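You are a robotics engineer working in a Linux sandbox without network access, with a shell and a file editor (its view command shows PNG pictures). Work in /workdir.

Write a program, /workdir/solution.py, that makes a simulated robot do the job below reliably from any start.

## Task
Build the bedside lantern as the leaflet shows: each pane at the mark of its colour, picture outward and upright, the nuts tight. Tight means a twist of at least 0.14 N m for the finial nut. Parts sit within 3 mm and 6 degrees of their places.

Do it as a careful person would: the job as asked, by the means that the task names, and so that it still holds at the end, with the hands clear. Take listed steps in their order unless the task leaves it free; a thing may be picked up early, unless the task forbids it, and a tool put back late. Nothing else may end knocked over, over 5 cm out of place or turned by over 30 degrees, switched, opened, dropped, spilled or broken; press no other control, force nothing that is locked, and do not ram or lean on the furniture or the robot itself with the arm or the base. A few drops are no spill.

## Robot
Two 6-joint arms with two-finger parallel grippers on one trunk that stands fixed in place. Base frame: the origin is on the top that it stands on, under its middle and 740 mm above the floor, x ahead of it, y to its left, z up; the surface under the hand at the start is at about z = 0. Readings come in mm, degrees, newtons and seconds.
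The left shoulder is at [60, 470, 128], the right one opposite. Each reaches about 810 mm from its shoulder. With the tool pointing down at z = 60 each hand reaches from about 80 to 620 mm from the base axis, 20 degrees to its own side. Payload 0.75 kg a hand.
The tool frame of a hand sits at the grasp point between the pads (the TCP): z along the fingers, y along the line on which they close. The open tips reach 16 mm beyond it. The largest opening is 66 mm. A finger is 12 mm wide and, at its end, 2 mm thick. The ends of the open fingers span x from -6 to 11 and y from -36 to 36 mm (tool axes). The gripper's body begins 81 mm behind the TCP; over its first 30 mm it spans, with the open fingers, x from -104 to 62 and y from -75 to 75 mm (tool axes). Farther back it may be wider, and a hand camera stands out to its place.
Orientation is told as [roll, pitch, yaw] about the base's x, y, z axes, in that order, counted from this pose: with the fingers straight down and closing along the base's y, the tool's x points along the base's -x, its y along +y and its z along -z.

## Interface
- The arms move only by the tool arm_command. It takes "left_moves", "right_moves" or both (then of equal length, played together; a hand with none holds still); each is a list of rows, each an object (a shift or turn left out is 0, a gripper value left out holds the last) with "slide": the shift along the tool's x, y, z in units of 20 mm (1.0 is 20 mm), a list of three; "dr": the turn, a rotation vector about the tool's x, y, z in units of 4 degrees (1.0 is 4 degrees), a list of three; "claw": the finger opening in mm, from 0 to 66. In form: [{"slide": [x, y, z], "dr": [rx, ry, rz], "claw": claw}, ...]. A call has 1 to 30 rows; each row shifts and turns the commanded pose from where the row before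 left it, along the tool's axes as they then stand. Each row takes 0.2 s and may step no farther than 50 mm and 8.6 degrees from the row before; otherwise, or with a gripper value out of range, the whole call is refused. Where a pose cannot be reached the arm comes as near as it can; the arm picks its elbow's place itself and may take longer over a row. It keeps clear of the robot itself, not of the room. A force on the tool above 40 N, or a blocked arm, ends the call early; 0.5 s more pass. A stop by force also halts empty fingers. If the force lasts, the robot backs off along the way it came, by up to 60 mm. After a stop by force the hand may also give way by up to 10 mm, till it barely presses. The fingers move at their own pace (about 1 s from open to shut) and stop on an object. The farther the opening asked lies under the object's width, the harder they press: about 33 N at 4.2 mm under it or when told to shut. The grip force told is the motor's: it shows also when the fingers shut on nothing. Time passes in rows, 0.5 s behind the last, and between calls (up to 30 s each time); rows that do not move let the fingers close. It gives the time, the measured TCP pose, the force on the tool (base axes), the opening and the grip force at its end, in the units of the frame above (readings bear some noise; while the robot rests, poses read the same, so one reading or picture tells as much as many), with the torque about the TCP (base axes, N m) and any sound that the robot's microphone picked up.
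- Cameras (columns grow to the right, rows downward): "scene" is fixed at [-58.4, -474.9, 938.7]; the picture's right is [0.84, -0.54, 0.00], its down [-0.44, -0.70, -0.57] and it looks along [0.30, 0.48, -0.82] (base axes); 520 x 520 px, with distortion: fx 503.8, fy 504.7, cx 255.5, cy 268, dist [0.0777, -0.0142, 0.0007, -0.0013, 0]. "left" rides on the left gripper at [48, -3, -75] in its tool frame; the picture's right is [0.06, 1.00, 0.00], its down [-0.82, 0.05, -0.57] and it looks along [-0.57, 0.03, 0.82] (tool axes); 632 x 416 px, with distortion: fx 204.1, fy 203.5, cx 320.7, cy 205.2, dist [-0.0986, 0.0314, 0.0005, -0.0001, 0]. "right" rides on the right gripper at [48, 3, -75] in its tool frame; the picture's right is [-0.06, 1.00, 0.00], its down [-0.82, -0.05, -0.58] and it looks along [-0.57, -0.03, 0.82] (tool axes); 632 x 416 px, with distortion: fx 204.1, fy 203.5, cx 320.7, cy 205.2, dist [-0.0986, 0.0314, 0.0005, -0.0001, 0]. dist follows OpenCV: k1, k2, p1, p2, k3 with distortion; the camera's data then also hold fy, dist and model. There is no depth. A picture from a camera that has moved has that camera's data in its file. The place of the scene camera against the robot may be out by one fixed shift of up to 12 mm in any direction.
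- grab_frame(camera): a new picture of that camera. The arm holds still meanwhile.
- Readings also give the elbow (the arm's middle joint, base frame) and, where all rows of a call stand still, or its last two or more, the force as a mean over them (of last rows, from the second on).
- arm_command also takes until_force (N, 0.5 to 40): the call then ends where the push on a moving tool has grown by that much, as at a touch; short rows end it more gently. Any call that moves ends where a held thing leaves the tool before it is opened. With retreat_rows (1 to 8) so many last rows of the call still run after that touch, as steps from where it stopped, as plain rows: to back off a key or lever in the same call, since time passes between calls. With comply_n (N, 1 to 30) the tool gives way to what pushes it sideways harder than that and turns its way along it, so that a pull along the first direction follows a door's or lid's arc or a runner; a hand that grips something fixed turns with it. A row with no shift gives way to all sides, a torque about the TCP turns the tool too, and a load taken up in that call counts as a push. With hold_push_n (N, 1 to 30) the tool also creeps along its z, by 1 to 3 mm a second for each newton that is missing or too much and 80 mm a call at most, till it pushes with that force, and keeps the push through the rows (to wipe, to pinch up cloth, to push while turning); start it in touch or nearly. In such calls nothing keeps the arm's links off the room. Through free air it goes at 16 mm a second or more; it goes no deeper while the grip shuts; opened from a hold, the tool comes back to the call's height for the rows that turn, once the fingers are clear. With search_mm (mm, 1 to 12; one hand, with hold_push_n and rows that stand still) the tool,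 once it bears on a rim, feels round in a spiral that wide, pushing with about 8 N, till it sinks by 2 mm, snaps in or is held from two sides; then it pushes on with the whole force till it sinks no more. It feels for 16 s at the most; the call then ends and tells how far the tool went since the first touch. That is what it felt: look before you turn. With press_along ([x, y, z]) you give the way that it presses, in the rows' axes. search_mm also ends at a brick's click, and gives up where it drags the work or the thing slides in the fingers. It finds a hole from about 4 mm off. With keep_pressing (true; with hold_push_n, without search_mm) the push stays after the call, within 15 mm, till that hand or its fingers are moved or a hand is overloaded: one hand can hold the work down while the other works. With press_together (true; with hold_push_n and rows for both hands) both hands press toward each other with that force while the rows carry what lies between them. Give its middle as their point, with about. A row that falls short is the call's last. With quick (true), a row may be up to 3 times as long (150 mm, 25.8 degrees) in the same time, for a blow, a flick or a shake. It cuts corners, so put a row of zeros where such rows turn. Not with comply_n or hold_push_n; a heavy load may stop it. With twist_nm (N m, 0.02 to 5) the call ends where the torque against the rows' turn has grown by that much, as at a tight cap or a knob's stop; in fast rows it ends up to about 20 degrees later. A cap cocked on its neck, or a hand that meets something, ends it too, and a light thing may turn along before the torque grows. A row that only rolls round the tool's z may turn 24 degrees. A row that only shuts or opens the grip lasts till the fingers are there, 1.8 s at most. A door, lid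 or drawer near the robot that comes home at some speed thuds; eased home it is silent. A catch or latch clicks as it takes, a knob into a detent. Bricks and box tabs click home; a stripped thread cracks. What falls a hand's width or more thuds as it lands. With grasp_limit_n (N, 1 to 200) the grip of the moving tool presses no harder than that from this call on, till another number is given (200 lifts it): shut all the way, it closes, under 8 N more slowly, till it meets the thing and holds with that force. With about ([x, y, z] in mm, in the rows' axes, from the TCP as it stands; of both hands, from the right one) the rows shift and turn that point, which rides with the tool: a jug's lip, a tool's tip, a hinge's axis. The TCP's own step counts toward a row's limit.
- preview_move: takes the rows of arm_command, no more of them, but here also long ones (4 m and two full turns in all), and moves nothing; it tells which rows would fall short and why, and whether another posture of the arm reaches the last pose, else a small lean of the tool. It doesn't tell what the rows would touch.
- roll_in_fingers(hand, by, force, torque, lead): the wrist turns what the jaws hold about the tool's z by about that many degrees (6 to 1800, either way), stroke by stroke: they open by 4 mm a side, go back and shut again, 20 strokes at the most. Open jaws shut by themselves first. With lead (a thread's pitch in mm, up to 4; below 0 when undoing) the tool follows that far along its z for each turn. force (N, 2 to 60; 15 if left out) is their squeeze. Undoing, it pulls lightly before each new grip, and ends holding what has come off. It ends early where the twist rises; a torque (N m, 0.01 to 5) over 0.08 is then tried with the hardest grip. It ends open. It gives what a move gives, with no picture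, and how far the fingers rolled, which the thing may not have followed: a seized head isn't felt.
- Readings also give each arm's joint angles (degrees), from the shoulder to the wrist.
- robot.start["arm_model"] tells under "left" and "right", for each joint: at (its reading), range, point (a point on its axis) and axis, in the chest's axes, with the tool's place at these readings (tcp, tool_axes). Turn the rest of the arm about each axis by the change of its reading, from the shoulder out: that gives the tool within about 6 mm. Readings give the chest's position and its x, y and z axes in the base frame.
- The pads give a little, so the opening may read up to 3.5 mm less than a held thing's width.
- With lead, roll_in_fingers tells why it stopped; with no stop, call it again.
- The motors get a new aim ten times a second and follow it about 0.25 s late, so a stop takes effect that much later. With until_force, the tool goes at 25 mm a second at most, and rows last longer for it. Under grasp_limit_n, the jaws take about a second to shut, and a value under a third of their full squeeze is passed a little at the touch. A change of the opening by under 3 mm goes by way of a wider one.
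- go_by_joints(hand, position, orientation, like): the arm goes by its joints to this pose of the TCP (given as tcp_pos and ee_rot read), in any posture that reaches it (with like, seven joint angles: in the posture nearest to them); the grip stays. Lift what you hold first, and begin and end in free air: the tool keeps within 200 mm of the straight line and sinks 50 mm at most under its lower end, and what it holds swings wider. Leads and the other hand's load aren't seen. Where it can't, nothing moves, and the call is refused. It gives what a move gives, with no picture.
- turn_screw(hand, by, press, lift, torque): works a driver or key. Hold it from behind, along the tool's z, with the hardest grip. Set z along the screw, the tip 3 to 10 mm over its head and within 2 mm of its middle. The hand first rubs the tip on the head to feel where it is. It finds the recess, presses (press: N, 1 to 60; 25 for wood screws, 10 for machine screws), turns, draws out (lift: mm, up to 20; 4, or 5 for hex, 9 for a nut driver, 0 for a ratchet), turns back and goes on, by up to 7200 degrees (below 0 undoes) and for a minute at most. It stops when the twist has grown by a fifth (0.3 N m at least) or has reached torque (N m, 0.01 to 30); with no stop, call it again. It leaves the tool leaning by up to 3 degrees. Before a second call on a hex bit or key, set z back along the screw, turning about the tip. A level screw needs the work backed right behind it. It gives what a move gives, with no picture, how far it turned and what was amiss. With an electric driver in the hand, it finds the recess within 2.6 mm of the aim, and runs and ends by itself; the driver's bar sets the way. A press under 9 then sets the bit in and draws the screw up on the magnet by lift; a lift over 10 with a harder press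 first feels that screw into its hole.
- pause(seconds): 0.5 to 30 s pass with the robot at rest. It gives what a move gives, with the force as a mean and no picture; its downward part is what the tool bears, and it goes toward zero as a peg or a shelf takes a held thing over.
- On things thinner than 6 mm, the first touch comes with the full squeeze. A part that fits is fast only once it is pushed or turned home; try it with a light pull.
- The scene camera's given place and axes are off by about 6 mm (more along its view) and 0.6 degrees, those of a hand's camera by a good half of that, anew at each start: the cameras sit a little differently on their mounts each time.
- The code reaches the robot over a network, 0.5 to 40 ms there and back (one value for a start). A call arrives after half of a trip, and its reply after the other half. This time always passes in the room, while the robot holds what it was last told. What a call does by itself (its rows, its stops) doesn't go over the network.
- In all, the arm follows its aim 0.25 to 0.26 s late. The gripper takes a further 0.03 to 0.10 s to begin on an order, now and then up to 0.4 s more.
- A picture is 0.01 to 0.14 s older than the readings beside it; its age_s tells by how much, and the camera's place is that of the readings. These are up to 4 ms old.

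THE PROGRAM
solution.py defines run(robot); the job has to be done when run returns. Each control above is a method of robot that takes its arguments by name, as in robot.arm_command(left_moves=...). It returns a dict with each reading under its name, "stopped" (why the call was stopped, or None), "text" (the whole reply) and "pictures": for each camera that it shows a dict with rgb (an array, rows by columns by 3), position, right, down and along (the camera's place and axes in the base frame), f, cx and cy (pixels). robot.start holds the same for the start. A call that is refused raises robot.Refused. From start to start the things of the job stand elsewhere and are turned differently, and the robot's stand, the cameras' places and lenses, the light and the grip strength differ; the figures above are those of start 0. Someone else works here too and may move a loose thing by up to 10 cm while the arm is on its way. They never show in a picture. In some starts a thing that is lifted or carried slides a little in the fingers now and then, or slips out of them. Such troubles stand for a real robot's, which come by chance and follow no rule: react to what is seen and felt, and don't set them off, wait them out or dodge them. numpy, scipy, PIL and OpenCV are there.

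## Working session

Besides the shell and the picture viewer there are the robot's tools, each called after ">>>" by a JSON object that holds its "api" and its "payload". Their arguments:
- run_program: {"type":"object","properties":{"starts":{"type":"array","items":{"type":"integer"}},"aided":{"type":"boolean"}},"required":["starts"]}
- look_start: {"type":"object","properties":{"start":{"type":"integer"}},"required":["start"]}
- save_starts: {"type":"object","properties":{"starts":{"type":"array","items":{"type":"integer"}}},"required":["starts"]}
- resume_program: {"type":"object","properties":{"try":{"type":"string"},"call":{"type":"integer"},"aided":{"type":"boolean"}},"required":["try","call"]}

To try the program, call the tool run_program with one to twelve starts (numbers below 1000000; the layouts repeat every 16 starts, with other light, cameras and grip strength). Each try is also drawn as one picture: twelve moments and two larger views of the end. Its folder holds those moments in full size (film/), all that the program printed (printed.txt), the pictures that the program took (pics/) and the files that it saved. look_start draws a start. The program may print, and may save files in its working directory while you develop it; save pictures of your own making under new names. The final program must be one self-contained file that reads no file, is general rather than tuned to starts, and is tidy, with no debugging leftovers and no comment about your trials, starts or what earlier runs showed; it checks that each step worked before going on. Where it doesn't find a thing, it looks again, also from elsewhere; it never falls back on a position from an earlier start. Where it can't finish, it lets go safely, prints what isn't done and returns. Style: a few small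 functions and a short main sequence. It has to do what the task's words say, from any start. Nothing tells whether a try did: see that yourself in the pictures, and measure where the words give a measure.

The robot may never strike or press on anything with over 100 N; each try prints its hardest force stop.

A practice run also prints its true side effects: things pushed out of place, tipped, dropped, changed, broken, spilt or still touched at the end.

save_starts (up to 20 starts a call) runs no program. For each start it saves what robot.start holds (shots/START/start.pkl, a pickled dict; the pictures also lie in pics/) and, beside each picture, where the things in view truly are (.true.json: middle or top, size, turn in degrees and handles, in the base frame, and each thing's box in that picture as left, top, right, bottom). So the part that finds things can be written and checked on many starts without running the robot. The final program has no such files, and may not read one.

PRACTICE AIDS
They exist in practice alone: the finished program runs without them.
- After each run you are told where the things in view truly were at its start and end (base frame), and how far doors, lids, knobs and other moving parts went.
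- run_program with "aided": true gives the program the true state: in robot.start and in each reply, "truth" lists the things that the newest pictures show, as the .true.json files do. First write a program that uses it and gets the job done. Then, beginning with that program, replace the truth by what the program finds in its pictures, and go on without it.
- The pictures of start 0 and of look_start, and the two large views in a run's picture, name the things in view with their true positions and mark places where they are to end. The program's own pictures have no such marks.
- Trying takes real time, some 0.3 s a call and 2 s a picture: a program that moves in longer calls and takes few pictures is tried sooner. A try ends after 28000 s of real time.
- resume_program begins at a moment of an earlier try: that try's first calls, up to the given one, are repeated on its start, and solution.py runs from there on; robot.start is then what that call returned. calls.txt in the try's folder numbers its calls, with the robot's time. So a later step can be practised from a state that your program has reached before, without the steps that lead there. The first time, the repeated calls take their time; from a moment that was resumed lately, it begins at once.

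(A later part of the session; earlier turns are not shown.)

```bash
cd /workdir; cat src/c_vision.py; cat devtools.py
```

```text
# ---------------------------------------------------------------- pictures

def camera_pose(picture):
    result = pose(picture["position"])
    result[:3, :3] = Rotation.from_matrix(np.c_[picture["right"], picture["down"], picture["along"]]).as_matrix()
    return result


class Photo:
    """A picture from a hand's camera, with the arm's reading and the part that its own fingers leave free."""

    def __init__(self, picture, arm):
        self.arm, self.reading, self.gap, self.rgb = arm, arm.reading, arm.gap, picture["rgb"]
        self.angles, self.other_arm = arm.joints.angles, arm.other.body(arm.other.joints.angles, arm.other.gap)
        self.focal = np.array([picture["f"], picture["fy"]])
        self.centre = np.array([picture["cx"], picture["cy"]])
        self.dist = np.array(picture["dist"], float)

    def free(self):
        height, width = self.rgb.shape[:2]
        free = np.pad(np.ones((height - 64, width - 8), np.uint8), ((4, 60), (4, 4)))
        for finger, border in zip(fingers(self.gap), (width, 0)):
            a, b, c, d = self.pixels(moved(inv(self.arm.camera.local), finger))
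            outline = np.int32([[b, a, c, c - (0, 14), (border, c[1] - 22), (border, height), (d[0], height), d]])
            cv2.polylines(cv2.fillPoly(free, outline, 0), outline, True, 0, 7)
        return free

    @functools.lru_cache(4)
    def smoothed(self):
        return cv2.GaussianBlur(np.sqrt(self.rgb.astype(np.float32) + 8) / 5, (0, 0), 0.6)

    @property
    def eye(self):
        return self.arm.tool_at(self.angles) @ self.arm.camera.local

    @contextlib.contextmanager
    def recalled(self):
        """For the while, sets the arm's estimate to where this photo was taken."""
        present = self.arm.reading
        self.arm.follow(self.reading)
        yield
        self.arm.follow(present)

    def pixels(self, points):
        """Where points, given in the camera's axes, lie in the picture."""
        x, y = np.moveaxis(np.clip(points[..., :2] / np.maximum(points[..., 2:], 1e-3), -3, 3), -1, 0)
        k1, k2, p1, p2 = self.dist[:4]
        square = x * x + y * y
        gain = 1 + k1 * square + k2 * square ** 2 + 2 * (p1 * y + p2 * x)
        return np.stack([x * gain + p2 * square, y * gain + p1 * square], -1) * self.focal + self.centre

    def shows(self, points):
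        column, row = np.moveaxis(self.pixels(points).round().astype(int), -1, 0)
        height, width = self.free.shape
        return (self.free[row.clip(0, height - 1), column.clip(0, width - 1)] > 0) & (points[..., 2] > 20)

    def project(self, frame, edges):
        """Pixels and normals of edge samples, their lengths in pixels, and how a step of the frame moves them."""
        points = moved(frame, edges[:, 0])
        pixels = self.pixels(points)
        slope = (self.pixels(points[:, None] + 0.01 * frame[:3, :3].T) - pixels[:, None]) * 100
        along = np.einsum("nk,nkj->nj", edges[:, 1], slope)
        normals = unit(along)[:, ::-1] * (-1, 1)
        across = np.einsum("nkj,nj->nk", slope, normals)
        return pixels, normals, norm(along, axis=1), np.c_[across, np.cross(edges[:, 0], across) * RAD]

    def contrast(self, pixels, normals, reach):
        """Edge strength across each sample, in steps of half a pixel from -reach to reach."""
        offsets = np.arange(-reach - 0.5, reach + 0.6, 0.5)[:, None]
        values = 0
        for side in (-1.2, 0, 1.2):
            where = np.float32((pixels + side * normals[:, ::-1] * (1, -1))[:, None] + offsets * normals[:, None])
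            values += cv2.remap(self.smoothed(), where, None, cv2.INTER_CUBIC, borderMode=cv2.BORDER_REPLICATE) / 3
        return norm(values[:, 2:] - values[:, :-2], axis=-1)


def nearest_edges(strength, reach):
    """Offset in pixels and trust of the best edge in each contrast profile."""
    inner, offsets = strength[:, 1:-1], np.arange(-reach + 0.5, reach, 0.5)
    peaks = (inner >= strength[:, :-2]) & (inner > strength[:, 2:])
    best = (peaks * np.sqrt(inner) * np.exp(-(offsets / reach) ** 2)).argmax(1)
    rows = np.arange(len(best))
    a, b, c = (strength[rows, best + k] for k in range(3))
    trust = peaks[rows, best] * np.clip(b / 0.09 - 0.3, 0, 1)
    return offsets[best] + np.clip(0.25 * (a - c) / np.minimum(a - 2 * b + c, -1e-6), -0.5, 0.5), trust


def coarse_step(views, cov):
    """Random search, within the uncertainty, for the step that lays the edges best on those in the photos."""
    projected = [photo.project(frame, edges[::1 + len(edges) * len(views) // 250]) for photo, frame, edges in views]
    _, _, lengths, slopes = map(np.concatenate, zip(*projected))
    slopes = slopes @ np.linalg.cholesky(cov)
    spread = np.percentile(norm(slopes, axis=1), 70)
    if spread < 0.7:
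        return np.zeros(6)
    reach = int(min(4 * spread + 3, 60))
    strength = np.vstack([view[0].contrast(pixels, normals, reach) for view, (pixels, normals, _, _) in zip(views, projected)])
    strength = strength / (strength + 0.12)
    strength = (strength - cv2.blur(strength, (25, 1))) * np.float32(lengths.clip(0, 3) / lengths.clip(0, 3).sum())[:, None]
    random, best, size = np.random.default_rng(0), np.zeros((1, 6)), 1.2
    while size * spread > 0.25:
        steps = np.vstack([best, best[random.integers(len(best), size=1200)] + size * random.normal(size=(1200, 6))])
        smooth = cv2.GaussianBlur(strength, (25, 1), min(4, 0.5 * size * spread))
        columns = (2 * (steps @ slopes.T + reach) + 0.5).astype(int).clip(0, 4 * reach)
        score = smooth[np.arange(len(slopes)), columns].sum(1) - 0.002 * (steps ** 2).sum(1)
        best, size = steps[np.argsort(-score)[:20]], size * 0.5
    return np.linalg.cholesky(cov) @ best[0]


def fit_edges(photo, frame, edges, cov):
    """The step of the frame that fits the picture, its covariance, and the share of edges that are found."""
    step = coarse_step([(photo, frame, edges)], cov)
    for reach in (3, 2, 2):
        pixels, normals, lengths, slopes = photo.project(nudged(frame, step), edges)
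        offsets, trust = nearest_edges(photo.contrast(pixels, normals, reach), reach)
        wanted, lengths = offsets + slopes @ step, lengths.clip(0, 4) / 4
        for scale in (reach / 2, 0.7, 0.5):
            weights = trust * lengths / (1 + ((slopes @ step - wanted) / scale) ** 2) ** 2 / 0.5 ** 2
            left = inv(inv(cov) + slopes.T @ (slopes * weights[:, None]))
            step = left @ slopes.T @ (weights * wanted)
    return step, left, (trust * lengths)[abs(slopes @ step - wanted) < 0.8].sum() / lengths.sum()


# ---------------------------------------------------------------- the estimate

class Node:
    """A frame that rides on a parent; its small error is six numbers of the filter's state."""

    def __init__(self, scene, parent=None, local=np.eye(4), slack=np.zeros(6), shape=None, name=""):
        self.scene, self.shape, self.name, self.grasp = scene, shape, name, None
        self.columns = slice(len(scene.cov), len(scene.cov) + 6)
        scene.cov = np.pad(scene.cov, (0, 6))
        scene.nodes.append(self)
        self.put(parent, local, slack)

    def put(self, parent, local, slack, depth=0):
        """Moves the frame to a new parent, on which it is guided for `depth` upward."""
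        self.parent, self.local, self.depth = parent, local, depth
        self.scene.cov[self.columns] = self.scene.cov[:, self.columns] = 0
        self.loosen(slack)

    def loosen(self, slack):
        self.scene.cov[self.columns, self.columns] += spread(slack)

    def correct(self, step):
        self.local = nudged(self.local, step)

    @property
    def world(self):
        return self.local if self.parent is None else self.parent.world @ self.local

    def own_twists(self):
        return adjoint(self.world)

    def twists(self):
        """How each number of the state moves this frame."""
        twists = np.zeros((6, len(self.scene.cov))) if self.parent is None else self.parent.twists()
        twists[:, self.columns] = self.own_twists()
        return twists


class Joints(Node):
    """The joints of an arm, whose true angles lie off the readings by constant amounts."""
    angles = offsets = np.zeros(6)

    def correct(self, step):
        self.offsets = self.offsets + step

    @property
    def world(self):
        return joint_frames(self.parent.world, self.angles + self.offsets)[-1]

    def own_twists(self):
        frames = joint_frames(self.parent.world, self.angles + self.offsets)
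        return np.array([adjoint(frame)[:, 3:] @ axis for frame, (_, axis) in zip(frames, LINKS)]).T


class Scene:
    """All frames, and the covariance of their errors."""

    def __init__(self):
        self.cov, self.nodes = np.zeros((0, 0)), []
        self.fixtures = [(TABLE, pose()), (MAST, pose())]
        self.table, self.board = Node(self), pose()

    def floor(self, point, margin=0):
        """The height of the board or the table under a point."""
        return BOARD_TOP * bool(np.all(abs(moved(inv(self.board), point)[:2]) < BOARD_SIZE / 2 + margin))

    @property
    def things(self):
        return [node for node in self.nodes if node.shape is not None]

    def clearance(self, body, ignored=()):
        """The distance between some placed shapes and all else but the arms."""
        return gap_among(body, [(thing.shape, thing.world) for thing in self.things if thing not in ignored] + self.fixtures)

    def visible_edges(self, photo, thing, frame):
        """The edges that the photo would show of a thing at this pose, with those of all parts mounted on it."""
        eye, seen = photo.eye, []
        parts = [part for part in self.things if thing in (part, part.parent)]
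        placed = [(part.shape, frame @ inv(thing.world) @ part.world) for part in parts]
        for shape, place in placed:
            edges = shape.edges(moved(inv(place), eye[:3, 3]))
            seen.append(np.stack([moved(place, edges[:, 0]), edges[:, 1] @ place[:3, :3].T], 1))
        edges = np.vstack(seen)
        edges = edges[photo.shows(moved(inv(eye), edges[:, 0]))]
        placed += [(other.shape, other.world) for other in self.things if other not in parts]
        for shape, place in placed + photo.other_arm:
            edges = edges[~shape.hides(moved(inv(place), edges[:, 0]), moved(inv(place), eye[:3, 3]))]
        return np.stack([moved(inv(frame), edges[:, 0]), edges[:, 1] @ frame[:3, :3]], 1)

    def relation(self, camera, thing):
        """How the state moves a thing against a camera, and the covariance of that."""
        effect = inv(adjoint(thing.world)) @ (thing.twists() - camera.twists())
        return effect, effect @ self.cov @ effect.T + spread([0.12, 0.12, 0.12, 0.06, 0.06, 0.06])

    def update(self, camera, thing, step, left):
        """Takes in that the thing, seen from the camera, lies this step away, with this covariance left."""
        effect, cov = self.relation(camera, thing)
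        gain = self.cov @ effect.T @ inv(cov)
        self.cov = self.cov - gain @ (cov - left) @ gain.T
        self.cov = (self.cov + self.cov.T) / 2
        for node in self.nodes:
            node.correct(gain[node.columns] @ step)

    def hint(self, photo, thing, frame, slack):
        """Takes in a rough sighting of the thing."""
        camera, weights = photo.arm.camera, 1 / np.square(slack)
        with photo.recalled():
            left = inv(inv(self.relation(camera, thing)[1]) + np.diag(weights))
            self.update(camera, thing, left @ (weights * unpose(inv(thing.world) @ frame)), left)

    def measure(self, photo, thing, edges=None, needed=0.4):
        """Fits a thing to a photo and, if enough of its edges are found, updates all. None if it is not in view."""
        camera = photo.arm.camera
        edges = self.visible_edges(photo, thing, thing.world) if edges is None else edges
        if len(edges) < 12:
            return None
        step, left, found = fit_edges(photo, inv(camera.world) @ thing.world, edges, self.relation(camera, thing)[1])
        if found >= needed:
            self.update(camera, thing, step, left)
        return found


import sys,pickle,json,time,glob,traceback
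sys.path[:0]=['/workdir','/workdir/tools']
import main as M
from main import *
np.set_printoptions(suppress=True,linewidth=200,precision=2)
def draw(photo,things,sc=2,flip=True):
    s=photo.arm.scene; im=cv2.resize((255*(photo.rgb/255.)**.7).astype(np.uint8)[...,::-1],None,fx=sc,fy=sc,interpolation=cv2.INTER_CUBIC); eye=photo.eye
    for t in things:
        E=s.visible_edges(photo,t,t.world)
        for u in photo.pixels(moved(inv(eye)@t.world,E[:,0])): cv2.circle(im,tuple(np.int32(((u+.5)*sc-.5)*16)),10,(0,255,0),-1,cv2.LINE_AA,4)
    return im[::-1,::-1].copy() if flip else im
class Fake:
    def __init__(s,i): s.start=pickle.load(open(f'/workdir/shots/{i}/start.pkl','rb'))
def sd(scene,a,b):
    e=inv(adjoint(a.world))@(a.twists()-b.twists()); return np.sqrt(np.diag(e@scene.cov@e.T))
TRUTH={}; RECORD=[None]; VARIANTS=[]
class Rec:
    """counts calls, so that a state can be saved for resume_program"""
    def __init__(s,robot,n=0): s.__dict__['r']=robot; s.__dict__['n']=[n]
    def __getattr__(s,k):
        if k in('start','Refused'): return getattr(s.r,k)
        def call(**kw):
            s.n[0]+=1; r=getattr(s.r,k)(**kw)
            if RECORD[0]: pickle.dump((k,kw,{a:b if a!='pictures' else {c:{e:f for e,f in d.items() if e!='rgb'} for c,d in b.items()} for a,b in r.items() if a not in('truth','text')}),RECORD[0]); RECORD[0].flush()
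            if k=='grab_frame' and r.get('truth'): TRUTH['now']=r['truth']
            if k=='go_by_joints': log(s.n[0],'  go_by_joints',kw['hand'],r['stopped'],'clock',r['clock'])
            return r
        return call
SHAPES={v:k for k,v in vars(M).items() if isinstance(v,Shape)}
def shape_named(n): return getattr(M,n) if isinstance(n,str) else jaws(n)
def save(name,robot,state):
    import copyreg
    copyreg.pickle(Rec,lambda o:(int,()))
    copyreg.pickle(Shape,lambda o:(shape_named,(SHAPES.get(o,66),)))
    for a in state['arms']: a.reply={k:v for k,v in a.reply.items() if k!='pictures'}
    pickle.dump(dict(state,n=robot.n[0]),open(name+'.pkl','wb')); log('saved',name,'at call',robot.n[0])
def load(path,robot=None):
    st=pickle.load(open(path,'rb'))
    for a in st['arms']: a.robot=robot
    if robot: robot.n[0]=st['n']
    return st
LOG=[None]
def log(*a):
    if LOG[0] is None: LOG[0]=open('log.txt','w')
    print(*a,file=LOG[0],flush=True)
def f1(v,n=1): return '['+' '.join(f'{x:.{n}f}' for x in v)+']'
def true_of(t):
    c=moved(t.world,t.shape.middle); T=[x for x in TRUTH.get('now',()) if x['name'].endswith(t.name.split()[-1])]
    if not T: return ''
    x=min(T,key=lambda x:norm(x['centre']-c)); return f"true{f1(x['centre'],0)}y{x.get('yaw')}t{x.get('tilt')} d{f1(x['centre']-c,0)}"
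def hook(robot,st,pictures=True):
    look0,carry0,plan0,play0,inspect0,site0,bring0=M.look,M.move_along,M.plan,M.Arm.play,M.inspect,M.work_site,M.bring
    def look(photo,things=None):
        sc=photo.arm.scene; before={t:inv(photo.eye)@t.world for t in sc.things}; r=look0(photo,things)
        log(robot.n[0],' look',photo.arm.name[0],*[f"{t.name.replace(' pane','')}:{v:.2f}/{norm(unpose(inv(before[t])@inv(photo.eye)@t.world)[:3]):.1f}" for t,v in r.items()])
        if pictures and 'parts' in st: cv2.imwrite(f'o{robot.n[0]:04d}{photo.arm.name[0]}.jpg',draw(photo,list(r)),[cv2.IMWRITE_JPEG_QUALITY,80])
        return r
    def carry(arm,thing,place,h):
        r=carry0(arm,thing,place,h); log(robot.n[0],'  along',round(h,1),'at',f1(place.offset(thing)),f1(unpose(inv(place.above(0))@thing.world)[3:]),'F',f1(arm.force,0),'gap',arm.gap,arm.reply['stopped'] or ''); return r
    def plan(arms,t,*a,**k):
        t0=time.process_time(); r=plan0(arms,t,*a,**k); lean=round(tilt(r[1].tool@pose(turn=180*Y)))*np.sign(r[1].tool[2,0])
        log(robot.n[0],'PLAN',t.name,f1(t.world[:3,3],0),r[0].name,'lean',lean,'effort',[round(easiest_hold(t,r[0],r[1],p)[0]) for p in r[2:4]],'to',f1(r[3].above(0)[:3,3],0),'last' if r[4] else 'STOP',round(time.process_time()-t0,1),'s'); return r
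    def inspect(arms,t):
        r=inspect0(arms,t); log(robot.n[0],'INSPECT',t.name,r,f1(t.world[:3,3]),'tilt',round(tilt(t.world)),true_of(t)); return r
    def site(arms,b):
        r=site0(arms,b); log('SITE',f1(r),'from',f1(unpose(b.world))); return r
    def bring(arms,base,t,*a,**k):
        r=bring0(arms,base,t,*a,**k); st['done']=st.get('done',0)+1; log(robot.n[0],'DONE',t.name,'t',arms[0].reply['clock'],'cpu',round(time.process_time()),'base',f1(unpose(base.world))); save('s%02d'%st['done'],robot,st); return r
    J=open('joints.txt','w')
    def play(arm,path,*a,**k):
        a0,q0=arm.aim,arm.joints.angles; r=play0(arm,path,*a,**k)
        print(robot.n[0],arm.name[0],len(path),f"{arm.reply['clock']:.1f}",'d',f1(arm.aim-a0,2),'lead',f1(arm.aim-arm.joints.angles,2),'q',f1(arm.joints.angles,0),'p',f1(arm.tool.world[:3,3]),'F',f1(arm.force,0),'M',f1(arm.reply[arm.name+'_moment'],2),'gap',arm.gap,arm.reply[arm.name+'_grip_force'],*[l for l in arm.reply['text'].split('\n') if not l.startswith(('left_','right_','clock','chest','left joints','right joints','stops so far'))],file=J,flush=True)
        if not r: log(robot.n[0],'STOPPED',arm.name,arm.reply['stopped'])
        return r
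    M.look,M.move_along,M.plan,M.Arm.play,M.inspect,M.work_site,M.bring=look,carry,plan,play,inspect,site,bring
    for n in ('take_hold','set_down','release','watch','check_hold','tighten','slide_base','back_off','new_stroke'):
        def wrap(f,n=n):
            def g(arm,*a,**k):
                try: r=f(arm,*a,**k)
                except Failure as e: log(robot.n[0],'MISHAP in',n,e); raise
                t=a[0]; log(robot.n[0],n.upper(),arm.name[0],'t',arm.reply['clock'],'gap',arm.gap,f1(arm.tool.world[:3,3]),*(['ecc',f1(moved(inv(arm.tool.world)@t.world,(0,0,12))),'lean',f1((inv(arm.tool.world)@t.world)[:2,2]/RAD),'rod',f1(t.world[:2,3]),'yaw %.1f'%unpose(t.parent.world)[5]] if n=='new_stroke' else []),*((f1(unpose(t.local@t.grasp.tool if t.parent is arm.tool else t.local)),true_of(t)) if isinstance(t,Node) else ())); return r
            return g
        setattr(M,n,wrap(getattr(M,n)))
    insert0,steer0,wiggle0=M.insert,M.Arm.steer,M.Arm.wiggle
    def insert(arm,t,place,aside):
        log(robot.n[0],'INSERT',t.name,arm.name[0],'aside',f1(aside)); r=insert0(arm,t,place,aside)
        log(robot.n[0],'INSERTED' if r else 'NOTIN',t.name,'depth',place.depth,'at',f1(place.offset(t)),f1(unpose(inv(place.above(0))@t.world)[3:]),true_of(t)); return r
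    def steer(arm,local,target,*a):
        n=robot.n[0]; steer0(arm,local,target,*a); log(robot.n[0],'  steer',robot.n[0]-n,'moves, left',f1(unpose(inv(target)@arm.tool.world@local)))
    def wiggle(arm):
        wiggle0(arm); log(robot.n[0],'  WIGGLE F',f1(arm.force,0))
    M.insert,M.Arm.steer,M.Arm.wiggle=insert,steer,wiggle
    track0,thread0,tighten0=M.track,M.on_thread,M.tighten
    def track(photo,base):
        b=base.world; m0=M.Scene.measure; got=[]
        M.Scene.measure=lambda *a,**k:got.append(m0(*a,**k)) or got[-1]
        r=track0(photo,base); M.Scene.measure=m0
        log(robot.n[0],' track',photo.arm.name[0],'%.2f'%(got[0] or 0),f1(unpose(inv(b)@base.world)),'tilt %.1f'%tilt(base.world))
        if pictures and (not r or sys._getframe(1).f_code.co_name!='<listcomp>' and sys._getframe(1).f_code.co_name!='observe'): cv2.imwrite(f't{robot.n[0]:04d}{photo.arm.name[0]}.jpg',draw(photo,[base]),[cv2.IMWRITE_JPEG_QUALITY,80])
        return r
    def on_thread(arm,seat,touch):
        r=thread0(arm,seat,touch); log(robot.n[0],'THREAD',r,'rise %.1f'%((arm.tool.world-arm.tool_at(touch))[:3,3]@seat.parent.world[:3,2]),'F',f1(arm.force,0)); return r
    def tighten(arm,nut,seat):
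        keep=M.PUSH,M.NUT_GRIP
        if VARIANTS:
            st['v']=st.get('v',int(robot.start['left_tcp_pos'][0]*10))+1; v=VARIANTS[st['v']%len(VARIANTS)]; M.PUSH,M.NUT_GRIP=v[0],pose((v[1],0,10)); log(robot.n[0],'VARIANT',*v)
        try: return tighten0(arm,nut,seat)
        finally: M.PUSH,M.NUT_GRIP=keep
    M.track,M.on_thread,M.tighten=track,on_thread,tighten
    stock0=M.take_stock
    def take_stock(arms):
        st['arms']=arms; r=stock0(arms); st['base'],st['parts']=r; log(robot.n[0],'STOCK',*[t.name+f1(t.world[:3,3],0) for t in arms[0].scene.things]); save('s00',robot,st); return r
    M.take_stock=take_stock
@contextlib.contextmanager
def guard(robot,st):
    try: yield
    except Exception as e:
        tb=e.__traceback__; loc={}
        while tb:
            loc.update({k:v for k,v in tb.tb_frame.f_locals.items() if isinstance(v,(np.ndarray,Node,Arm,Grasp,Place,float))}); tb=tb.tb_next
        log(traceback.format_exc()); print('CRASH',repr(e)); save('crash',robot,dict(st,loc=loc))
def explain(a,way,claw=66):
    sc=a.scene; held=a.held
    for p,q_ in zip(way,way[1:]):
      for q in np.linspace(p,q_,6):
        body=a.body(q,claw); body+=[(t.shape,body[0][1]@t.local) for t in held]
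        obs=[(t.shape,t.world,t.name) for t in sc.things if t not in held]+[(*f,SHAPES[f[0]]) for i,f in enumerate(sc.fixtures)]+[(*b,'other') for b in a.other.body(a.other.joints.angles,a.other.gap)]
        g=sorted((round(gap_between(*b,*o[:2])),i,o[2]) for o in obs for i,b in enumerate(body))
        print(f1(body[0][1][:3,3],0),f1(q,0),g[:3])
def full(robot):
    RECORD[0]=open('replies.pkl','wb'); pickle.dump(robot.start,RECORD[0]); open('main_copy.txt','w').write(open('/workdir/main.py').read())
    robot=Rec(robot); st={}; hook(robot,st)
    with guard(robot,st): M.run(robot)
    log('END',robot.n[0],'cpu',round(time.process_time()))
```

```bash
cd /workdir; ls runs | tail -15; cat tools/lg.sh; awk '$1>=794 && $1<=812' runs/041_start103/joints.txt | cut -c1-420
```

```text
040_start5
040_start7
040_start8
041_start100
041_start102
041_start103
041_start104
041_start105
041_start106
041_start107
041_start108
041_start109
041_start110
041_start96
041_start97
#!/bin/bash
# lg.sh run from to [grep -v pattern]
awk -v a=$2 -v b=$3 '$1>=a && $1<=b' /workdir/runs/$1/log.txt | grep -v "${4:-zzzz}" | sed 's/post:[0-9./]* \?//g; s/candle:[0-9./]* \?//; s/ gap [0-9.]* $//; s/  */ /g; s/-0\.0/0/g' | cut -c1-160
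795 l 12 809.2 d [9.52 -53.09 54.35 -0.05 9.65 -0.53] lead [0.84 -0.19 -0.47 -0.13 0.64 0.91] q [-62 -27 103 2 106 1] p [133.5 344.1 278.3] F [1 -4 3] M [-0.10 -0.05 -0.01] gap 66.0 0.1
796 r 9 811.6 d [0.48 -7.53 10.80 -0.14 -8.62 -24.72] lead [0.67 0.02 19.52 0.52 -20.13 0.19] q [51 -23 119 -2 85 -24] p [172.3 -331.6 178.8] F [2 3 2] M [-0.13 0.09 -0.01] gap 36.0 0.0
798 r 11 814.1 d [0.48 3.25 21.47 0.49 -24.14 0.42] lead [1.03 11.54 22.03 0.57 -33.70 0.62] q [51 -31 138 -2 74 -24] p [138.0 -371.1 104.4] F [3 2 2] M [-0.21 0.07 0.05] gap 36.0 0.0 right hand out of reach, approached as far as the arm can: row 9 (row 9: the arm would meet the robot's body; short by 7.0 mm and 0.0 degrees)
799 r 4 814.8 d [0.30 12.70 3.76 0.10 -16.50 0.19] lead [1.33 24.27 25.75 0.67 -50.17 0.80] q [51 -31 138 -2 74 -24] p [137.9 -371.2 104.2] F [3 2 2] M [-0.25 0.11 0.03] gap 36.0 0.1 right hand out of reach, approached as far as the arm can: row 1 (row 1: the arm would meet the robot's body; short by 5.0 mm and 0.0 degrees)
801 r 4 815.7 d [0.34 16.03 5.74 0.13 -21.77 0.20] lead [1.70 40.31 31.46 0.80 -71.92 1.03] q [51 -31 138 -2 74 -24] p [137.8 -371.5 103.7] F [2 1 2] M [-0.23 0.06 0.05] gap 36.0 0.1 right hand out of reach, approached as far as the arm can: row 1 (row 1: the arm would meet the robot's body; short by 6.0 mm and 0.0 degrees)
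802 r 4 817.0 d [0.00 0.01 -0.11 180.37 1.84 179.62] lead [1.61 40.02 31.27 180.80 -63.29 180.58] q [52 -31 139 -1 68 -24] p [151.1 -352.6 103.8] F [-1 0 1] M [-0.16 0.13 -0.02] gap 36.0 0.0
803 r 19 818.2 d [-179.97 -30.07 9.62 0.03 13.33 -180.03] lead [-177.93 11.89 40.21 180.87 -53.82 1.10] q [51 -33 139 -1 71 -25] p [142.1 -365.7 104.0] F [1 -1 0] M [0.17 -0.10 -0.03] gap 36.0 0.2 right hand out of reach, approached as far as the arm can: row 3 (row 3: the arm would meet the robot's body; short by 10.0 mm and 2.0 degrees)
804 r 3 819.3 d [0.00 0.01 -0.07 0.32 -4.67 -0.19] lead [-178.06 11.92 40.06 181.10 -54.40 0.72] q [51 -33 139 -1 67 -24] p [150.3 -354.6 105.0] F [2 0 2] M [-0.13 0.21 0.00] gap 36.0 0.3
805 r 1 820.1 d [0.00 0.00 -0.01 0.12 -0.73 -0.21] lead [-178.27 11.89 40.03 181.28 -54.42 0.24] q [51 -33 139 -1 67 -24] p [151.5 -352.6 105.1] F [0 -0 4] M [-0.22 0.10 0.02] gap 36.0 0.1
806 r 19 824.4 d [180.03 29.89 -9.86 0.02 -1.94 179.99] lead [1.56 32.84 40.58 180.32 -13.35 181.09] q [52 -24 129 -0 24 -25] p [258.8 -215.4 211.3] F [-2 -2 -2] M [-0.12 0.15 -0.04] gap 36.0 0.0
807 r 24 829.8 d [-0.00 -0.03 0.20 -1.37 70.43 1.09] lead [1.58 32.39 41.43 1.59 34.25 -0.86] q [52 -23 128 177 47 158] p [267.6 -200.3 431.5] F [3 3 2] M [-0.16 0.16 -0.05] gap 36.0 0.1
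808 r 25 834.2 d [-0.12 -0.62 -0.71 -358.57 88.42 -2.06] lead [1.76 39.35 31.09 -358.73 64.60 -1.33] q [51 -31 138 179 105 156] p [148.8 -357.1 503.8] F [-0 -0 -3] M [-0.06 0.16 0.00] gap 36.0 0.1 right hand out of reach, approached as far as the arm can: row 19 (row 19: joint 5 at its end (1 is at the shoulder); short by 8.0 mm and 3.0 degrees)
809 r 1 834.9 d [0.00 0.00 -0.00 359.61 -0.46 -0.12] lead [1.94 39.36 31.11 1.22 64.20 -1.55] q [51 -31 138 178 105 156] p [148.3 -356.6 503.9] F [-0 2 -4] M [0.19 -0.08 -0.04] gap 36.0 0.1
812 r 75 849.3 d [-179.68 69.45 -22.36 0.04 -162.03 -179.63] lead [-183.27 136.34 -16.10 220.26 -29.15 -48.39] q [57 -58 163 -41 36 24] p [208.3 -369.4 92.3] F [4 4 7] M [0.11 0.40 0.09] gap 35.6 0.2 right hand out of reach, approached as far as the arm can: row 11 (row 11: the arm would meet the robot's body; short by 11.0 mm and 0.0 degrees)
```

```bash
cd /workdir; grep -E "VARIANT|NEW_STROKE|THREAD|TIGHTEN|MISHAP|PLAN nut|DONE nut|INSPECT" runs/041_start97/log.txt | cut -c1-200 | tail -75
```

```text
1963 MISHAP in tighten a nut turns without getting tight
1974 INSPECT base True [243.1 173.2 8.1] tilt 0 true[239 170 86]y-92.0t0 d[-4 -3 1]
1980 INSPECT nut True [299.8 227.3 154.5] tilt 0 true[296 223 167]y79.0t0 d[-4 -4 0]
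1980 PLAN nut [300 227 155] left lean -0.0 effort [0, 34] to [299 227 159] last 0.4 s
1992 VARIANT 13 0
2010 NEW_STROKE l t 2018.4 gap 18.8 [300.0 227.7 174.8] ecc [0.3 0.1 6.8] lean [0.3 0.1] rod [300.1 227.3] yaw -1.6 [55.0 55.0 147.8 0.0 0.0 120.0] true[296 223 167]y-29.0t0 d[-4 -4 -1]
2031 NEW_STROKE l t 2036.0 gap 18.9 [301.8 226.0 175.4] ecc [-0.4 0.3 7.6] lean [-0.2 -0.2] rod [301.3 226.1] yaw -2.2 [55.0 55.0 147.6 0.0 0.0 120.0] true[297 222 167]y-68.0t0 d[-4 -4 -1]
2043 NEW_STROKE l t 2047.0 gap 19.0 [301.9 226.2 175.1] ecc [-0.3 0.2 7.3] lean [0.1 -0.1] rod [301.6 226.3] yaw -2.2 [55.0 55.0 147.6 0.0 0.0 120.0] true[297 222 167]y-68.0t0 d[-5 -4 -1]
2063 NEW_STROKE l t 2063.8 gap 18.9 [300.8 227.3 174.1] ecc [-0.1 0.3 6.5] lean [0.0 -0.3] rod [300.5 227.2] yaw -1.8 [55.0 55.0 147.4 0.0 0.0 120.0] true[296 223 167]y-68.0t0 d[-5 -4 -1]
2073 NEW_STROKE l t 2072.5 gap 19.0 [301.7 226.0 176.1] ecc [-1.7 0.3 8.5] lean [0.2 -0.8] rod [300.7 227.3] yaw -1.9 [55.0 55.0 147.3 0.0 0.0 120.0] true[297 223 167]y-68.0t0 d[-4 -4 -1]
2088 NEW_STROKE l t 2085.1 gap 19.0 [300.6 227.7 174.8] ecc [0.2 -0.0 7.3] lean [0.3 -0.3] rod [300.8 227.5] yaw -1.9 [55.0 55.0 147.3 0.0 0.0 120.0] true[296 223 167]y-68.0t0 d[-5 -5 -0]
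2101 NEW_STROKE l t 2095.9 gap 19.0 [300.6 228.6 176.7] ecc [1.4 0.2 9.4] lean [-0.5 -0.6] rod [301.1 227.3] yaw -2.0 [55.0 55.0 147.2 0.0 0.0 120.0] true[297 223 167]y-69.0t0 d[-4 -4 -0]
2116 NEW_STROKE l t 2108.8 gap 18.9 [300.9 228.4 174.9] ecc [0.6 0.2 7.7] lean [-0.0 0.1] rod [301.0 227.7] yaw -1.9 [55.0 55.0 147.0 0.0 0.0 120.0] true[297 223 167]y-69.0t0 d[-4 -5 -0]
2137 NEW_STROKE l t 2126.9 gap 18.9 [299.8 229.0 175.3] ecc [-0.6 0.3 8.2] lean [0.3 -0.2] rod [299.2 229.3] yaw -1.1 [55.0 55.0 146.8 0.0 0.0 120.0] true[295 225 167]y-69.0t0 d[-4 -4 -0]
2148 NEW_STROKE l t 2136.3 gap 19.0 [298.9 229.5 176.2] ecc [0.5 -0.1 9.1] lean [-1.2 -0.9] rod [299.2 229.2] yaw -1.2 [55.0 55.0 146.8 0.0 0.0 120.0] true[295 225 167]y-69.0t0 d[-4 -4 -0]
2159 NEW_STROKE l t 2145.9 gap 19.0 [299.9 229.1 174.6] ecc [-0.4 0.3 7.6] lean [-0.1 -0.2] rod [299.5 229.3] yaw -1.3 [55.0 55.0 146.7 0.0 0.0 120.0] true[295 225 167]y-69.0t0 d[-4 -4 -0]
2169 NEW_STROKE l t 2154.5 gap 18.9 [300.4 228.3 175.2] ecc [-1.3 0.5 8.1] lean [-0.1 -0.2] rod [299.3 229.1] yaw -1.3 [55.0 55.0 146.7 0.0 0.0 120.0] true[295 225 167]y-69.0t0 d[-4 -4 -0]
2169 MISHAP in tighten a nut turns without getting tight
2180 INSPECT base True [243.1 175.2 8.0] tilt 0 true[239 172 86]y-92.0t0 d[-4 -3 1]
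2186 INSPECT nut True [299.5 229.2 155.1] tilt 0 true[295 225 167]y-69.0t0 d[-4 -4 -0]
2186 PLAN nut [299 229 155] left lean -0.0 effort [0, 34] to [299 229 159] last 0.4 s
2194 VARIANT 7 1.3
2209 NEW_STROKE l t 2207.3 gap 18.9 [301.6 230.6 176.8] ecc [1.3 0.5 8.7] lean [-0.1 -0.3] rod [301.9 229.2] yaw -2.4 [55.0 55.0 147.9 0.0 0.0 120.0] true[298 225 167]y-70.0t0 d[-4 -4 -1]
2237 MISHAP in new_stroke the nut is not between the fingers
2237 MISHAP in tighten the nut is not between the fingers
2249 INSPECT base True [241.8 156.2 7.9] tilt 0 true[237 153 86]y-99.0t0 d[-5 -3 1]
2255 INSPECT nut True [304.6 202.6 154.5] tilt 0 true[301 199 167]y-77.0t0 d[-4 -4 0]
2255 PLAN nut [305 203 155] left lean -0.0 effort [0, 35] to [304 203 159] last 1.3 s
2265 VARIANT 13 1.3
2280 NEW_STROKE l t 2287.8 gap 18.6 [304.7 203.5 175.1] ecc [1.0 -0.0 7.4] lean [0.0 -0.0] rod [305.2 202.5] yaw -9.2 [55.0 55.0 147.7 0.0 0.0 120.0] true[301 199 167]y-80.0t0 d[-4 -4 -1]
2307 NEW_STROKE l t 2309.6 gap 17.3 [303.9 194.3 178.2] ecc [0.8 -0.2 8.1] lean [0.2 -0.4] rod [304.9 194.0] yaw -11.6 [55.0 55.0 147.4 0.0 0.0 120.0] true[300 185 169]y-83.0t1 d[-5 -9 -1]
2321 NEW_STROKE l t 2321.7 gap 18.3 [315.2 186.8 178.8] ecc [1.6 -1.7 10.1] lean [0.1 -0.3] rod [317.5 186.2] yaw -16.9 [55.0 55.0 147.4 0.0 0.0 120.0] true[313 178 167]y-89.0t0 d[-5 -8 -2]
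2337 NEW_STROKE l t 2335.7 gap 18.6 [322.7 181.2 177.3] ecc [1.5 0.4 9.1] lean [-0.3 -0.1] rod [323.1 179.7] yaw -20.1 [55.0 55.0 147.2 0.0 0.0 120.0] true[319 176 167]y-92.0t0 d[-4 -4 -1]
2349 NEW_STROKE l t 2346.4 gap 18.7 [323.3 180.2 176.4] ecc [0.7 0.1 8.5] lean [-0.0 -0.2] rod [323.6 179.6] yaw -20.4 [55.0 55.0 147.1 0.0 0.0 120.0] true[320 176 167]y-92.0t0 d[-4 -4 -1]
2363 NEW_STROKE l t 2358.7 gap 18.7 [322.8 182.2 174.9] ecc [2.4 0.2 7.4] lean [-0.7 -0.2] rod [323.7 179.9] yaw -20.5 [55.0 55.0 147.0 0.0 0.0 120.0] true[320 175 167]y-93.0t0 d[-4 -5 -0]
2375 NEW_STROKE l t 2369.7 gap 18.6 [323.5 180.9 176.9] ecc [0.8 0.2 9.6] lean [0.2 -0.3] rod [323.8 179.9] yaw -20.5 [55.0 55.0 146.9 0.0 0.0 120.0] true[320 175 167]y-93.0t0 d[-4 -5 -0]
2395 NEW_STROKE l t 2387.6 gap 18.6 [323.0 183.8 175.1] ecc [1.3 -0.3 8.2] lean [-0.3 -0.0] rod [323.9 182.7] yaw -19.4 [55.0 55.0 146.6 0.0 0.0 120.0] true[320 178 167]y-93.0t0 d[-4 -5 0]
2408 NEW_STROKE l t 2399.0 gap 18.6 [323.6 183.3 173.5] ecc [1.0 -0.1 6.6] lean [-0.3 -0.6] rod [324.2 182.4] yaw -19.5 [55.0 55.0 146.6 0.0 0.0 120.0] true[320 178 167]y-93.0t0 d[-4 -4 0]
2418 NEW_STROKE l t 2408.2 gap 18.6 [323.6 183.9 176.9] ecc [1.6 0.1 10.1] lean [-0.2 -0.1] rod [324.2 182.3] yaw -19.6 [55.0 55.0 146.5 0.0 0.0 120.0] true[320 178 167]y-94.0t0 d[-4 -4 0]
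2442 NEW_STROKE l t 2428.7 gap 19.0 [327.6 178.5 177.0] ecc [1.2 -0.3 10.3] lean [-0.4 0.2] rod [328.4 177.5] yaw -23.1 [55.0 55.0 146.2 0.0 0.0 120.0] true[325 173 167]y-98.0t0 d[-3 -5 0]
2455 NEW_STROKE l t 2440.8 gap 18.9 [327.4 179.7 175.3] ecc [2.0 -0.0 8.6] lean [-0.3 0.1] rod [328.3 177.9] yaw -22.9 [55.0 55.0 146.1 0.0 0.0 120.0] true[325 173 167]y-98.0t0 d[-3 -5 0]
2455 MISHAP in tighten a nut turns without getting tight
2467 INSPECT base True [256.7 147.6 8.2] tilt 0 true[252 145 86]y-113.0t0 d[-5 -3 1]
2473 INSPECT nut True [328.6 177.5 155.3] tilt 0 true[324 173 167]y-98.0t0 d[-5 -5 -0]
2473 PLAN nut [329 178 155] left lean -0.0 effort [0, 35] to [328 178 159] last 1.4 s
2485 VARIANT 19 1.3
2498 NEW_STROKE l t 2497.3 gap 18.9 [328.3 178.1 178.0] ecc [0.5 0.1 9.8] lean [0.3 -0.1] rod [328.5 177.5] yaw -22.9 [55.0 55.0 147.7 0.0 0.0 135.0] true[325 173 167]y-98.0t0 d[-3 -5 -1]
2513 NEW_STROKE l t 2510.3 gap 18.8 [328.4 178.1 179.2] ecc [0.5 0.2 10.9] lean [-0.7 0.5] rod [328.4 177.6] yaw -23.1 [55.0 55.0 147.7 0.0 0.0 135.0] true[325 173 167]y-98.0t0 d[-3 -5 -1]
2526 NEW_STROKE l t 2521.5 gap 18.9 [327.0 179.3 174.7] ecc [1.9 -0.6 6.3] lean [-0.2 0.2] rod [328.4 177.8] yaw -23.1 [55.0 55.0 147.6 0.0 0.0 135.0] true[325 173 167]y-98.0t0 d[-3 -5 -1]
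2541 NEW_STROKE l t 2534.5 gap 18.8 [327.5 179.1 179.0] ecc [1.7 -0.1 10.8] lean [0.1 -0.4] rod [328.5 177.5] yaw -23.1 [55.0 55.0 147.6 0.0 0.0 135.0] true[325 173 167]y-98.0t0 d[-3 -5 -1]
2553 NEW_STROKE l t 2545.0 gap 18.8 [327.8 178.2 180.0] ecc [0.8 -0.2 11.7] lean [-0.4 0.5] rod [328.3 177.6] yaw -23.1 [55.0 55.0 147.6 0.0 0.0 135.0] true[325 173 167]y-98.0t0 d[-3 -5 -1]
2566 NEW_STROKE l t 2556.6 gap 18.9 [327.6 178.7 175.9] ecc [1.1 0.2 7.6] lean [0.5 -0.3] rod [328.1 177.6] yaw -23.1 [55.0 55.0 147.5 0.0 0.0 135.0] true[324 173 167]y-98.0t0 d[-4 -5 -1]
2580 NEW_STROKE l t 2568.9 gap 18.8 [328.0 179.2 179.1] ecc [1.4 0.2 10.9] lean [0.4 -0.0] rod [328.6 177.7] yaw -23.1 [55.0 55.0 147.5 0.0 0.0 135.0] true[325 173 167]y-98.0t0 d[-4 -5 -1]
2593 NEW_STROKE l t 2580.1 gap 18.8 [327.7 179.2 179.1] ecc [1.8 0.1 11.0] lean [-0.7 0.5] rod [328.3 177.5] yaw -23.1 [55.0 55.0 147.4 0.0 0.0 135.0] true[325 173 167]y-99.0t0 d[-3 -5 -1]
2606 NEW_STROKE l t 2591.4 gap 18.9 [327.8 179.0 176.9] ecc [1.5 0.1 8.6] lean [0.1 -0.1] rod [328.5 177.6] yaw -23.1 [55.0 55.0 147.4 0.0 0.0 135.0] true[325 173 167]y-99.0t0 d[-3 -5 -1]
2619 NEW_STROKE l t 2602.8 gap 18.8 [327.5 179.6 178.7] ecc [1.9 -0.1 11.1] lean [-0.6 -0.0] rod [328.4 177.9] yaw -23.0 [55.0 55.0 147.4 0.0 0.0 135.0] true[325 173 167]y-99.0t0 d[-3 -5 -1]
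2632 NEW_STROKE l t 2614.2 gap 18.9 [327.7 179.4 175.6] ecc [1.4 -0.0 8.0] lean [0.3 -0.1] rod [328.4 177.9] yaw -23.1 [55.0 55.0 147.3 0.0 0.0 135.0] true[325 173 167]y-99.0t0 d[-3 -5 -1]
2644 NEW_STROKE l t 2624.8 gap 19.0 [327.4 178.8 176.4] ecc [1.1 -0.6 9.0] lean [0.3 0.4] rod [328.4 177.8] yaw -23.1 [55.0 55.0 147.3 0.0 0.0 135.0] true[325 173 167]y-99.0t0 d[-3 -5 -0]
2644 MISHAP in tighten a nut turns without getting tight
2655 INSPECT base True [256.4 147.7 8.2] tilt 0 true[252 145 86]y-114.0t0 d[-4 -3 1]
2661 INSPECT nut True [328.7 177.1 154.5] tilt 0 true[325 173 167]y-99.0t0 d[-4 -4 0]
2661 PLAN nut [329 177 155] left lean -0.0 effort [0, 35] to [328 177 159] last 1.4 s
2671 VARIANT 13 0
2685 NEW_STROKE l t 2679.0 gap 18.9 [328.8 178.7 175.3] ecc [0.6 0.4 7.5] lean [0.2 0.4] rod [328.6 177.7] yaw -23.0 [55.0 55.0 147.8 0.0 0.0 135.0] true[325 173 167]y-99.0t0 d[-4 -5 -1]
2714 MISHAP in new_stroke the nut is not between the fingers
2714 MISHAP in tighten the nut is not between the fingers
2726 INSPECT base True [262.9 136.1 8.4] tilt 0 true[259 133 86]y-125.0t0 d[-4 -3 1]
2732 INSPECT nut True [339.6 150.4 155.2] tilt 0 true[335 147 167]y-111.0t0 d[-5 -3 -0]
2732 PLAN nut [340 150 155] left lean -0.0 effort [0, 34] to [339 151 159] last 2.5 s
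2740 VARIANT 7 1.3
2762 NEW_STROKE l t 2765.7 gap 19.0 [343.6 149.7 177.4] ecc [1.1 0.3 9.2] lean [0.2 -0.1] rod [343.8 148.4] yaw -37.1 [55.0 55.0 147.6 0.0 0.0 150.0] true[340 144 167]y-114.0t0 d[-4 -4 -1]
2790 MISHAP in new_stroke the nut is not between the fingers
2790 MISHAP in tighten the nut is not between the fingers
2802 INSPECT base True [270.9 123.9 8.0] tilt 0 true[266 121 86]y-139.0t0 d[-5 -3 1]
2808 INSPECT nut True [348.2 120.1 155.2] tilt 0 true[344 116 167]y-126.0t0 d[-4 -4 -0]
```

```bash
cd /workdir; awk '$1>=1990 && $1<=2064' runs/041_start97/joints.txt | awk '{printf "%s %s n%s d6=%s q6=%s", $1,$2,$3,$11,$25; for(i=26;i<=NF;i++) printf " %s",$i; print ""}' | cut -c1-170
```

```text
1990 l n1 d6=-0.10] q6=-42] p [299.4 228.7 173.7] F [-0 0 0] M [-0.15 -0.04 0.05] gap 36.0 0.0
1991 l n1 d6=0.84] q6=-41] p [299.7 227.1 173.6] F [2 -1 3] M [0.13 0.07 -0.02] gap 36.0 0.1
1992 l n3 d6=0.00] q6=-41] p [299.3 226.7 173.4] F [-1 1 5] M [0.03 0.07 0.02] gap 18.9 20.9
1993 l n1 d6=-0.73] q6=-41] p [299.3 226.7 173.5] F [-3 2 -4] M [-0.20 -0.06 0.01] gap 18.9 20.8
1994 l n1 d6=0.00] q6=-41] p [299.3 226.6 173.1] F [-2 3 12] M [0.07 0.00 -0.03] gap 18.9 21.3
1995 l n1 d6=15.00] q6=-27] p [299.4 226.9 172.5] F [-3 3 10] M [0.09 -0.25 -0.04] gap 18.5 21.0
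1996 l n1 d6=15.00] q6=-11] p [299.4 227.0 172.4] F [-1 3 13] M [0.24 -0.04 0.00] gap 18.5 21.0
1997 l n1 d6=15.00] q6=3] p [299.4 227.2 172.4] F [-2 3 11] M [-0.04 -0.06 0.02] gap 18.5 20.8
1998 l n1 d6=15.00] q6=18] p [299.5 227.2 172.1] F [-4 5 11] M [0.15 -0.21 0.01] gap 18.4 21.1
1999 l n1 d6=15.00] q6=33] p [299.6 227.4 172.0] F [-0 2 14] M [0.21 -0.02 -0.02] gap 18.3 21.1
2000 l n1 d6=15.00] q6=48] p [299.7 227.5 172.0] F [-4 5 12] M [0.12 -0.19 0.02] gap 18.3 20.8
2001 l n1 d6=15.00] q6=63] p [299.7 227.1 171.7] F [-5 5 11] M [0.00 -0.32 0.08] gap 18.3 20.8
2002 l n2 d6=-1.54] q6=62] p [299.7 227.1 171.9] F [-3 4 0] M [-0.04 0.03 0.01] gap 18.3 21.2
2003 l n3 d6=0.00] q6=62] p [300.1 225.7 172.2] F [-0 1 0] M [-0.05 0.05 -0.04] gap 36.3 0.0
2004 l n2 d6=0.00] q6=62] p [299.6 224.2 176.9] F [-1 1 -3] M [-0.09 -0.09 0.04] gap 36.3 0.0
2005 l n10 d6=-222.85] q6=-160] p [300.7 222.7 177.6] F [3 -3 -1] M [0.09 0.00 0.03] gap 36.3 0.1
2007 l n2 d6=0.95] q6=-160] p [300.7 226.6 173.1] F [5 -3 1] M [0.15 0.09 -0.01] gap 36.3 0.1
2008 l n1 d6=0.01] q6=-160] p [300.3 228.2 174.6] F [5 -4 1] M [0.06 0.15 0.00] gap 36.3 0.0
2009 l n1 d6=0.05] q6=-160] p [300.0 227.9 174.8] F [5 -5 1] M [0.16 0.06 -0.05] gap 36.3 0.0
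2010 l n3 d6=0.00] q6=-160] p [300.0 227.7 174.8] F [6 -5 1] M [0.19 0.06 -0.01] gap 18.8 20.6
2011 l n1 d6=0.00] q6=-160] p [300.0 227.7 174.6] F [5 -2 9] M [0.16 0.09 -0.04] gap 18.8 21.0
2012 l n1 d6=0.00] q6=-160] p [300.0 227.7 174.5] F [2 -1 11] M [0.10 -0.09 -0.05] gap 18.8 20.8
2013 l n1 d6=15.00] q6=-146] p [300.1 227.7 174.5] F [4 -2 12] M [0.17 0.07 0.07] gap 18.8 21.4
2014 l n1 d6=15.00] q6=-131] p [300.2 227.7 173.6] F [2 -1 7] M [0.02 -0.21 0.13] gap 19.1 20.8
2015 l n1 d6=5.00] q6=-126] p [300.2 228.1 173.4] F [2 -0 7] M [0.08 0.00 0.11] gap 19.2 21.0
2016 l n1 d6=5.00] q6=-121] p [300.4 228.5 173.0] F [4 -1 7] M [0.11 0.00 0.09] gap 19.2 21.1
2017 l n1 d6=5.00] q6=-116] p [300.6 228.9 172.8] F [3 -3 7] M [0.19 -0.05 0.05] gap 19.0 20.6
2018 l n1 d6=5.00] q6=-111] p [300.8 229.3 172.7] F [5 -3 9] M [0.11 0.02 0.01] gap 18.8 21.0
2019 l n1 d6=5.00] q6=-106] p [301.1 229.6 172.4] F [4 -3 6] M [0.06 0.03 0.08] gap 18.6 20.7
2020 l n1 d6=15.00] q6=-92] p [301.4 229.9 172.0] F [5 -2 5] M [0.16 0.08 0.20] gap 18.0 20.6
2021 l n1 d6=5.00] q6=-87] p [301.7 230.0 171.8] F [4 -3 5] M [0.22 -0.02 0.26] gap 17.9 20.4
2022 l n1 d6=5.00] q6=-82] p [302.1 230.0 171.8] F [5 -2 3] M [0.20 0.00 0.32] gap 18.0 20.5
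2023 l n2 d6=-3.21] q6=-82] p [302.1 230.0 171.8] F [-3 4 0] M [-0.19 -0.04 -0.04] gap 17.9 21.1
2024 l n3 d6=0.00] q6=-83] p [301.6 229.3 171.8] F [-2 2 -2] M [-0.03 0.02 0.02] gap 35.9 0.1
2025 l n2 d6=-0.01] q6=-83] p [303.2 227.7 176.7] F [-0 0 -4] M [-0.15 -0.11 0.04] gap 35.9 0.0
2026 l n4 d6=-77.79] q6=-160] p [303.9 227.6 177.1] F [1 -1 -2] M [0.04 -0.07 -0.01] gap 35.9 0.0
2028 l n2 d6=-0.23] q6=-161] p [302.2 226.1 176.5] F [-4 3 -1] M [0.03 -0.06 -0.02] gap 35.9 0.0
2029 l n1 d6=0.04] q6=-161] p [300.8 225.6 175.3] F [-4 3 -2] M [-0.09 -0.14 0.01] gap 35.9 0.0
2030 l n1 d6=0.03] q6=-161] p [302.1 226.4 175.3] F [-2 3 -1] M [-0.04 0.02 -0.04] gap 35.9 0.1
2031 l n3 d6=0.00] q6=-161] p [301.8 226.0 175.4] F [-3 4 0] M [-0.11 0.02 0.04] gap 18.9 21.7
2032 l n1 d6=0.00] q6=-161] p [301.7 226.0 174.8] F [-4 3 12] M [0.15 -0.12 -0.02] gap 18.9 21.1
2033 l n1 d6=15.00] q6=-147] p [302.1 225.8 172.2] F [-3 2 7] M [0.00 -0.23 0.10] gap 19.1 21.1
2034 l n1 d6=5.00] q6=-141] p [302.2 225.7 171.8] F [-0 1 4] M [0.01 -0.12 0.04] gap 18.8 21.1
2035 l n1 d6=5.00] q6=-136] p [302.1 225.7 171.3] F [-1 -0 6] M [0.05 -0.10 0.01] gap 18.3 20.9
2036 l n2 d6=-1.19] q6=-136] p [302.0 225.6 171.4] F [-2 4 -0] M [-0.18 -0.04 -0.06] gap 18.3 20.9
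2037 l n3 d6=0.00] q6=-137] p [301.7 225.0 171.8] F [-2 2 -3] M [-0.02 0.05 0.02] gap 36.3 0.0
2038 l n2 d6=-0.01] q6=-137] p [302.8 223.2 176.5] F [-0 1 -3] M [-0.19 -0.03 0.04] gap 36.3 0.1
2039 l n2 d6=-23.64] q6=-161] p [303.0 223.2 176.7] F [1 -2 -1] M [-0.01 0.12 0.01] gap 36.3 0.0
2041 l n2 d6=0.66] q6=-160] p [301.2 225.1 172.2] F [6 -4 1] M [0.15 0.06 -0.02] gap 36.3 0.0
2042 l n1 d6=0.05] q6=-160] p [301.6 225.7 174.9] F [5 -4 -1] M [-0.05 0.04 0.04] gap 36.3 0.0
2043 l n3 d6=0.00] q6=-160] p [301.9 226.2 175.1] F [5 -5 -0] M [-0.01 0.13 0.00] gap 19.0 20.9
2044 l n1 d6=0.00] q6=-160] p [301.9 226.2 174.9] F [4 -4 8] M [0.19 0.04 -0.02] gap 19.0 21.1
2045 l n1 d6=0.00] q6=-160] p [301.9 226.2 174.9] F [3 -5 13] M [0.23 -0.02 -0.03] gap 19.0 20.5
2046 l n1 d6=15.00] q6=-146] p [301.6 227.5 173.3] F [3 -3 11] M [0.13 0.05 0.01] gap 19.2 20.4
2047 l n1 d6=15.00] q6=-131] p [301.8 229.1 172.8] F [1 -2 6] M [-0.01 -0.19 0.09] gap 18.4 20.8
2048 l n1 d6=15.00] q6=-116] p [302.7 230.5 172.1] F [4 -1 6] M [0.08 -0.08 0.16] gap 19.1 21.0
2049 l n1 d6=5.00] q6=-111] p [303.4 230.9 172.0] F [4 -2 5] M [0.22 -0.04 0.10] gap 19.1 21.4
2050 l n1 d6=5.00] q6=-106] p [303.8 231.3 172.3] F [4 -0 4] M [0.17 -0.01 0.09] gap 19.2 21.5
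2051 l n1 d6=5.00] q6=-101] p [304.6 231.8 172.1] F [4 -1 4] M [0.13 -0.01 0.11] gap 19.1 20.6
2052 l n1 d6=5.00] q6=-95] p [304.7 232.3 171.6] F [6 -1 5] M [0.06 -0.05 0.02] gap 18.6 20.6
2053 l n2 d6=-1.17] q6=-95] p [304.9 232.2 171.6] F [0 2 2] M [-0.01 0.21 -0.08] gap 18.5 21.2
2054 l n3 d6=0.00] q6=-96] p [304.3 231.2 171.7] F [-1 -0 0] M [0.06 0.15 -0.04] gap 35.5 0.1
2055 l n2 d6=-0.00] q6=-96] p [305.3 230.3 175.2] F [1 0 -3] M [-0.12 -0.07 -0.03] gap 35.5 0.1
2056 l n3 d6=-64.54] q6=-160] p [305.6 230.1 176.0] F [0 -0 -3] M [-0.04 -0.04 0.00] gap 35.5 0.0
2058 l n2 d6=-0.36] q6=-161] p [302.7 227.2 176.3] F [1 -3 -2] M [-0.03 -0.16 -0.01] gap 35.5 0.1
2059 l n1 d6=-0.27] q6=-161] p [300.3 228.2 174.6] F [4 -4 1] M [-0.14 -0.14 0.03] gap 35.5 0.1
2060 l n1 d6=0.05] q6=-161] p [299.5 227.1 173.9] F [4 -3 1] M [0.04 0.16 0.00] gap 35.5 0.0
2061 l n1 d6=-0.09] q6=-161] p [299.6 226.9 173.9] F [3 -3 2] M [0.04 0.17 -0.04] gap 35.5 0.2
2062 l n1 d6=-0.09] q6=-161] p [300.1 227.0 174.0] F [2 -1 -0] M [0.02 0.13 0.04] gap 35.5 0.1
2063 l n3 d6=0.00] q6=-161] p [300.8 227.3 174.1] F [2 -2 -0] M [0.09 0.12 0.03] gap 18.9 20.9
2064 l n1 d6=0.00] q6=-161] p [300.9 227.1 173.9] F [1 -2 12] M [0.11 0.11 -0.01] gap 18.9 21.0
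```

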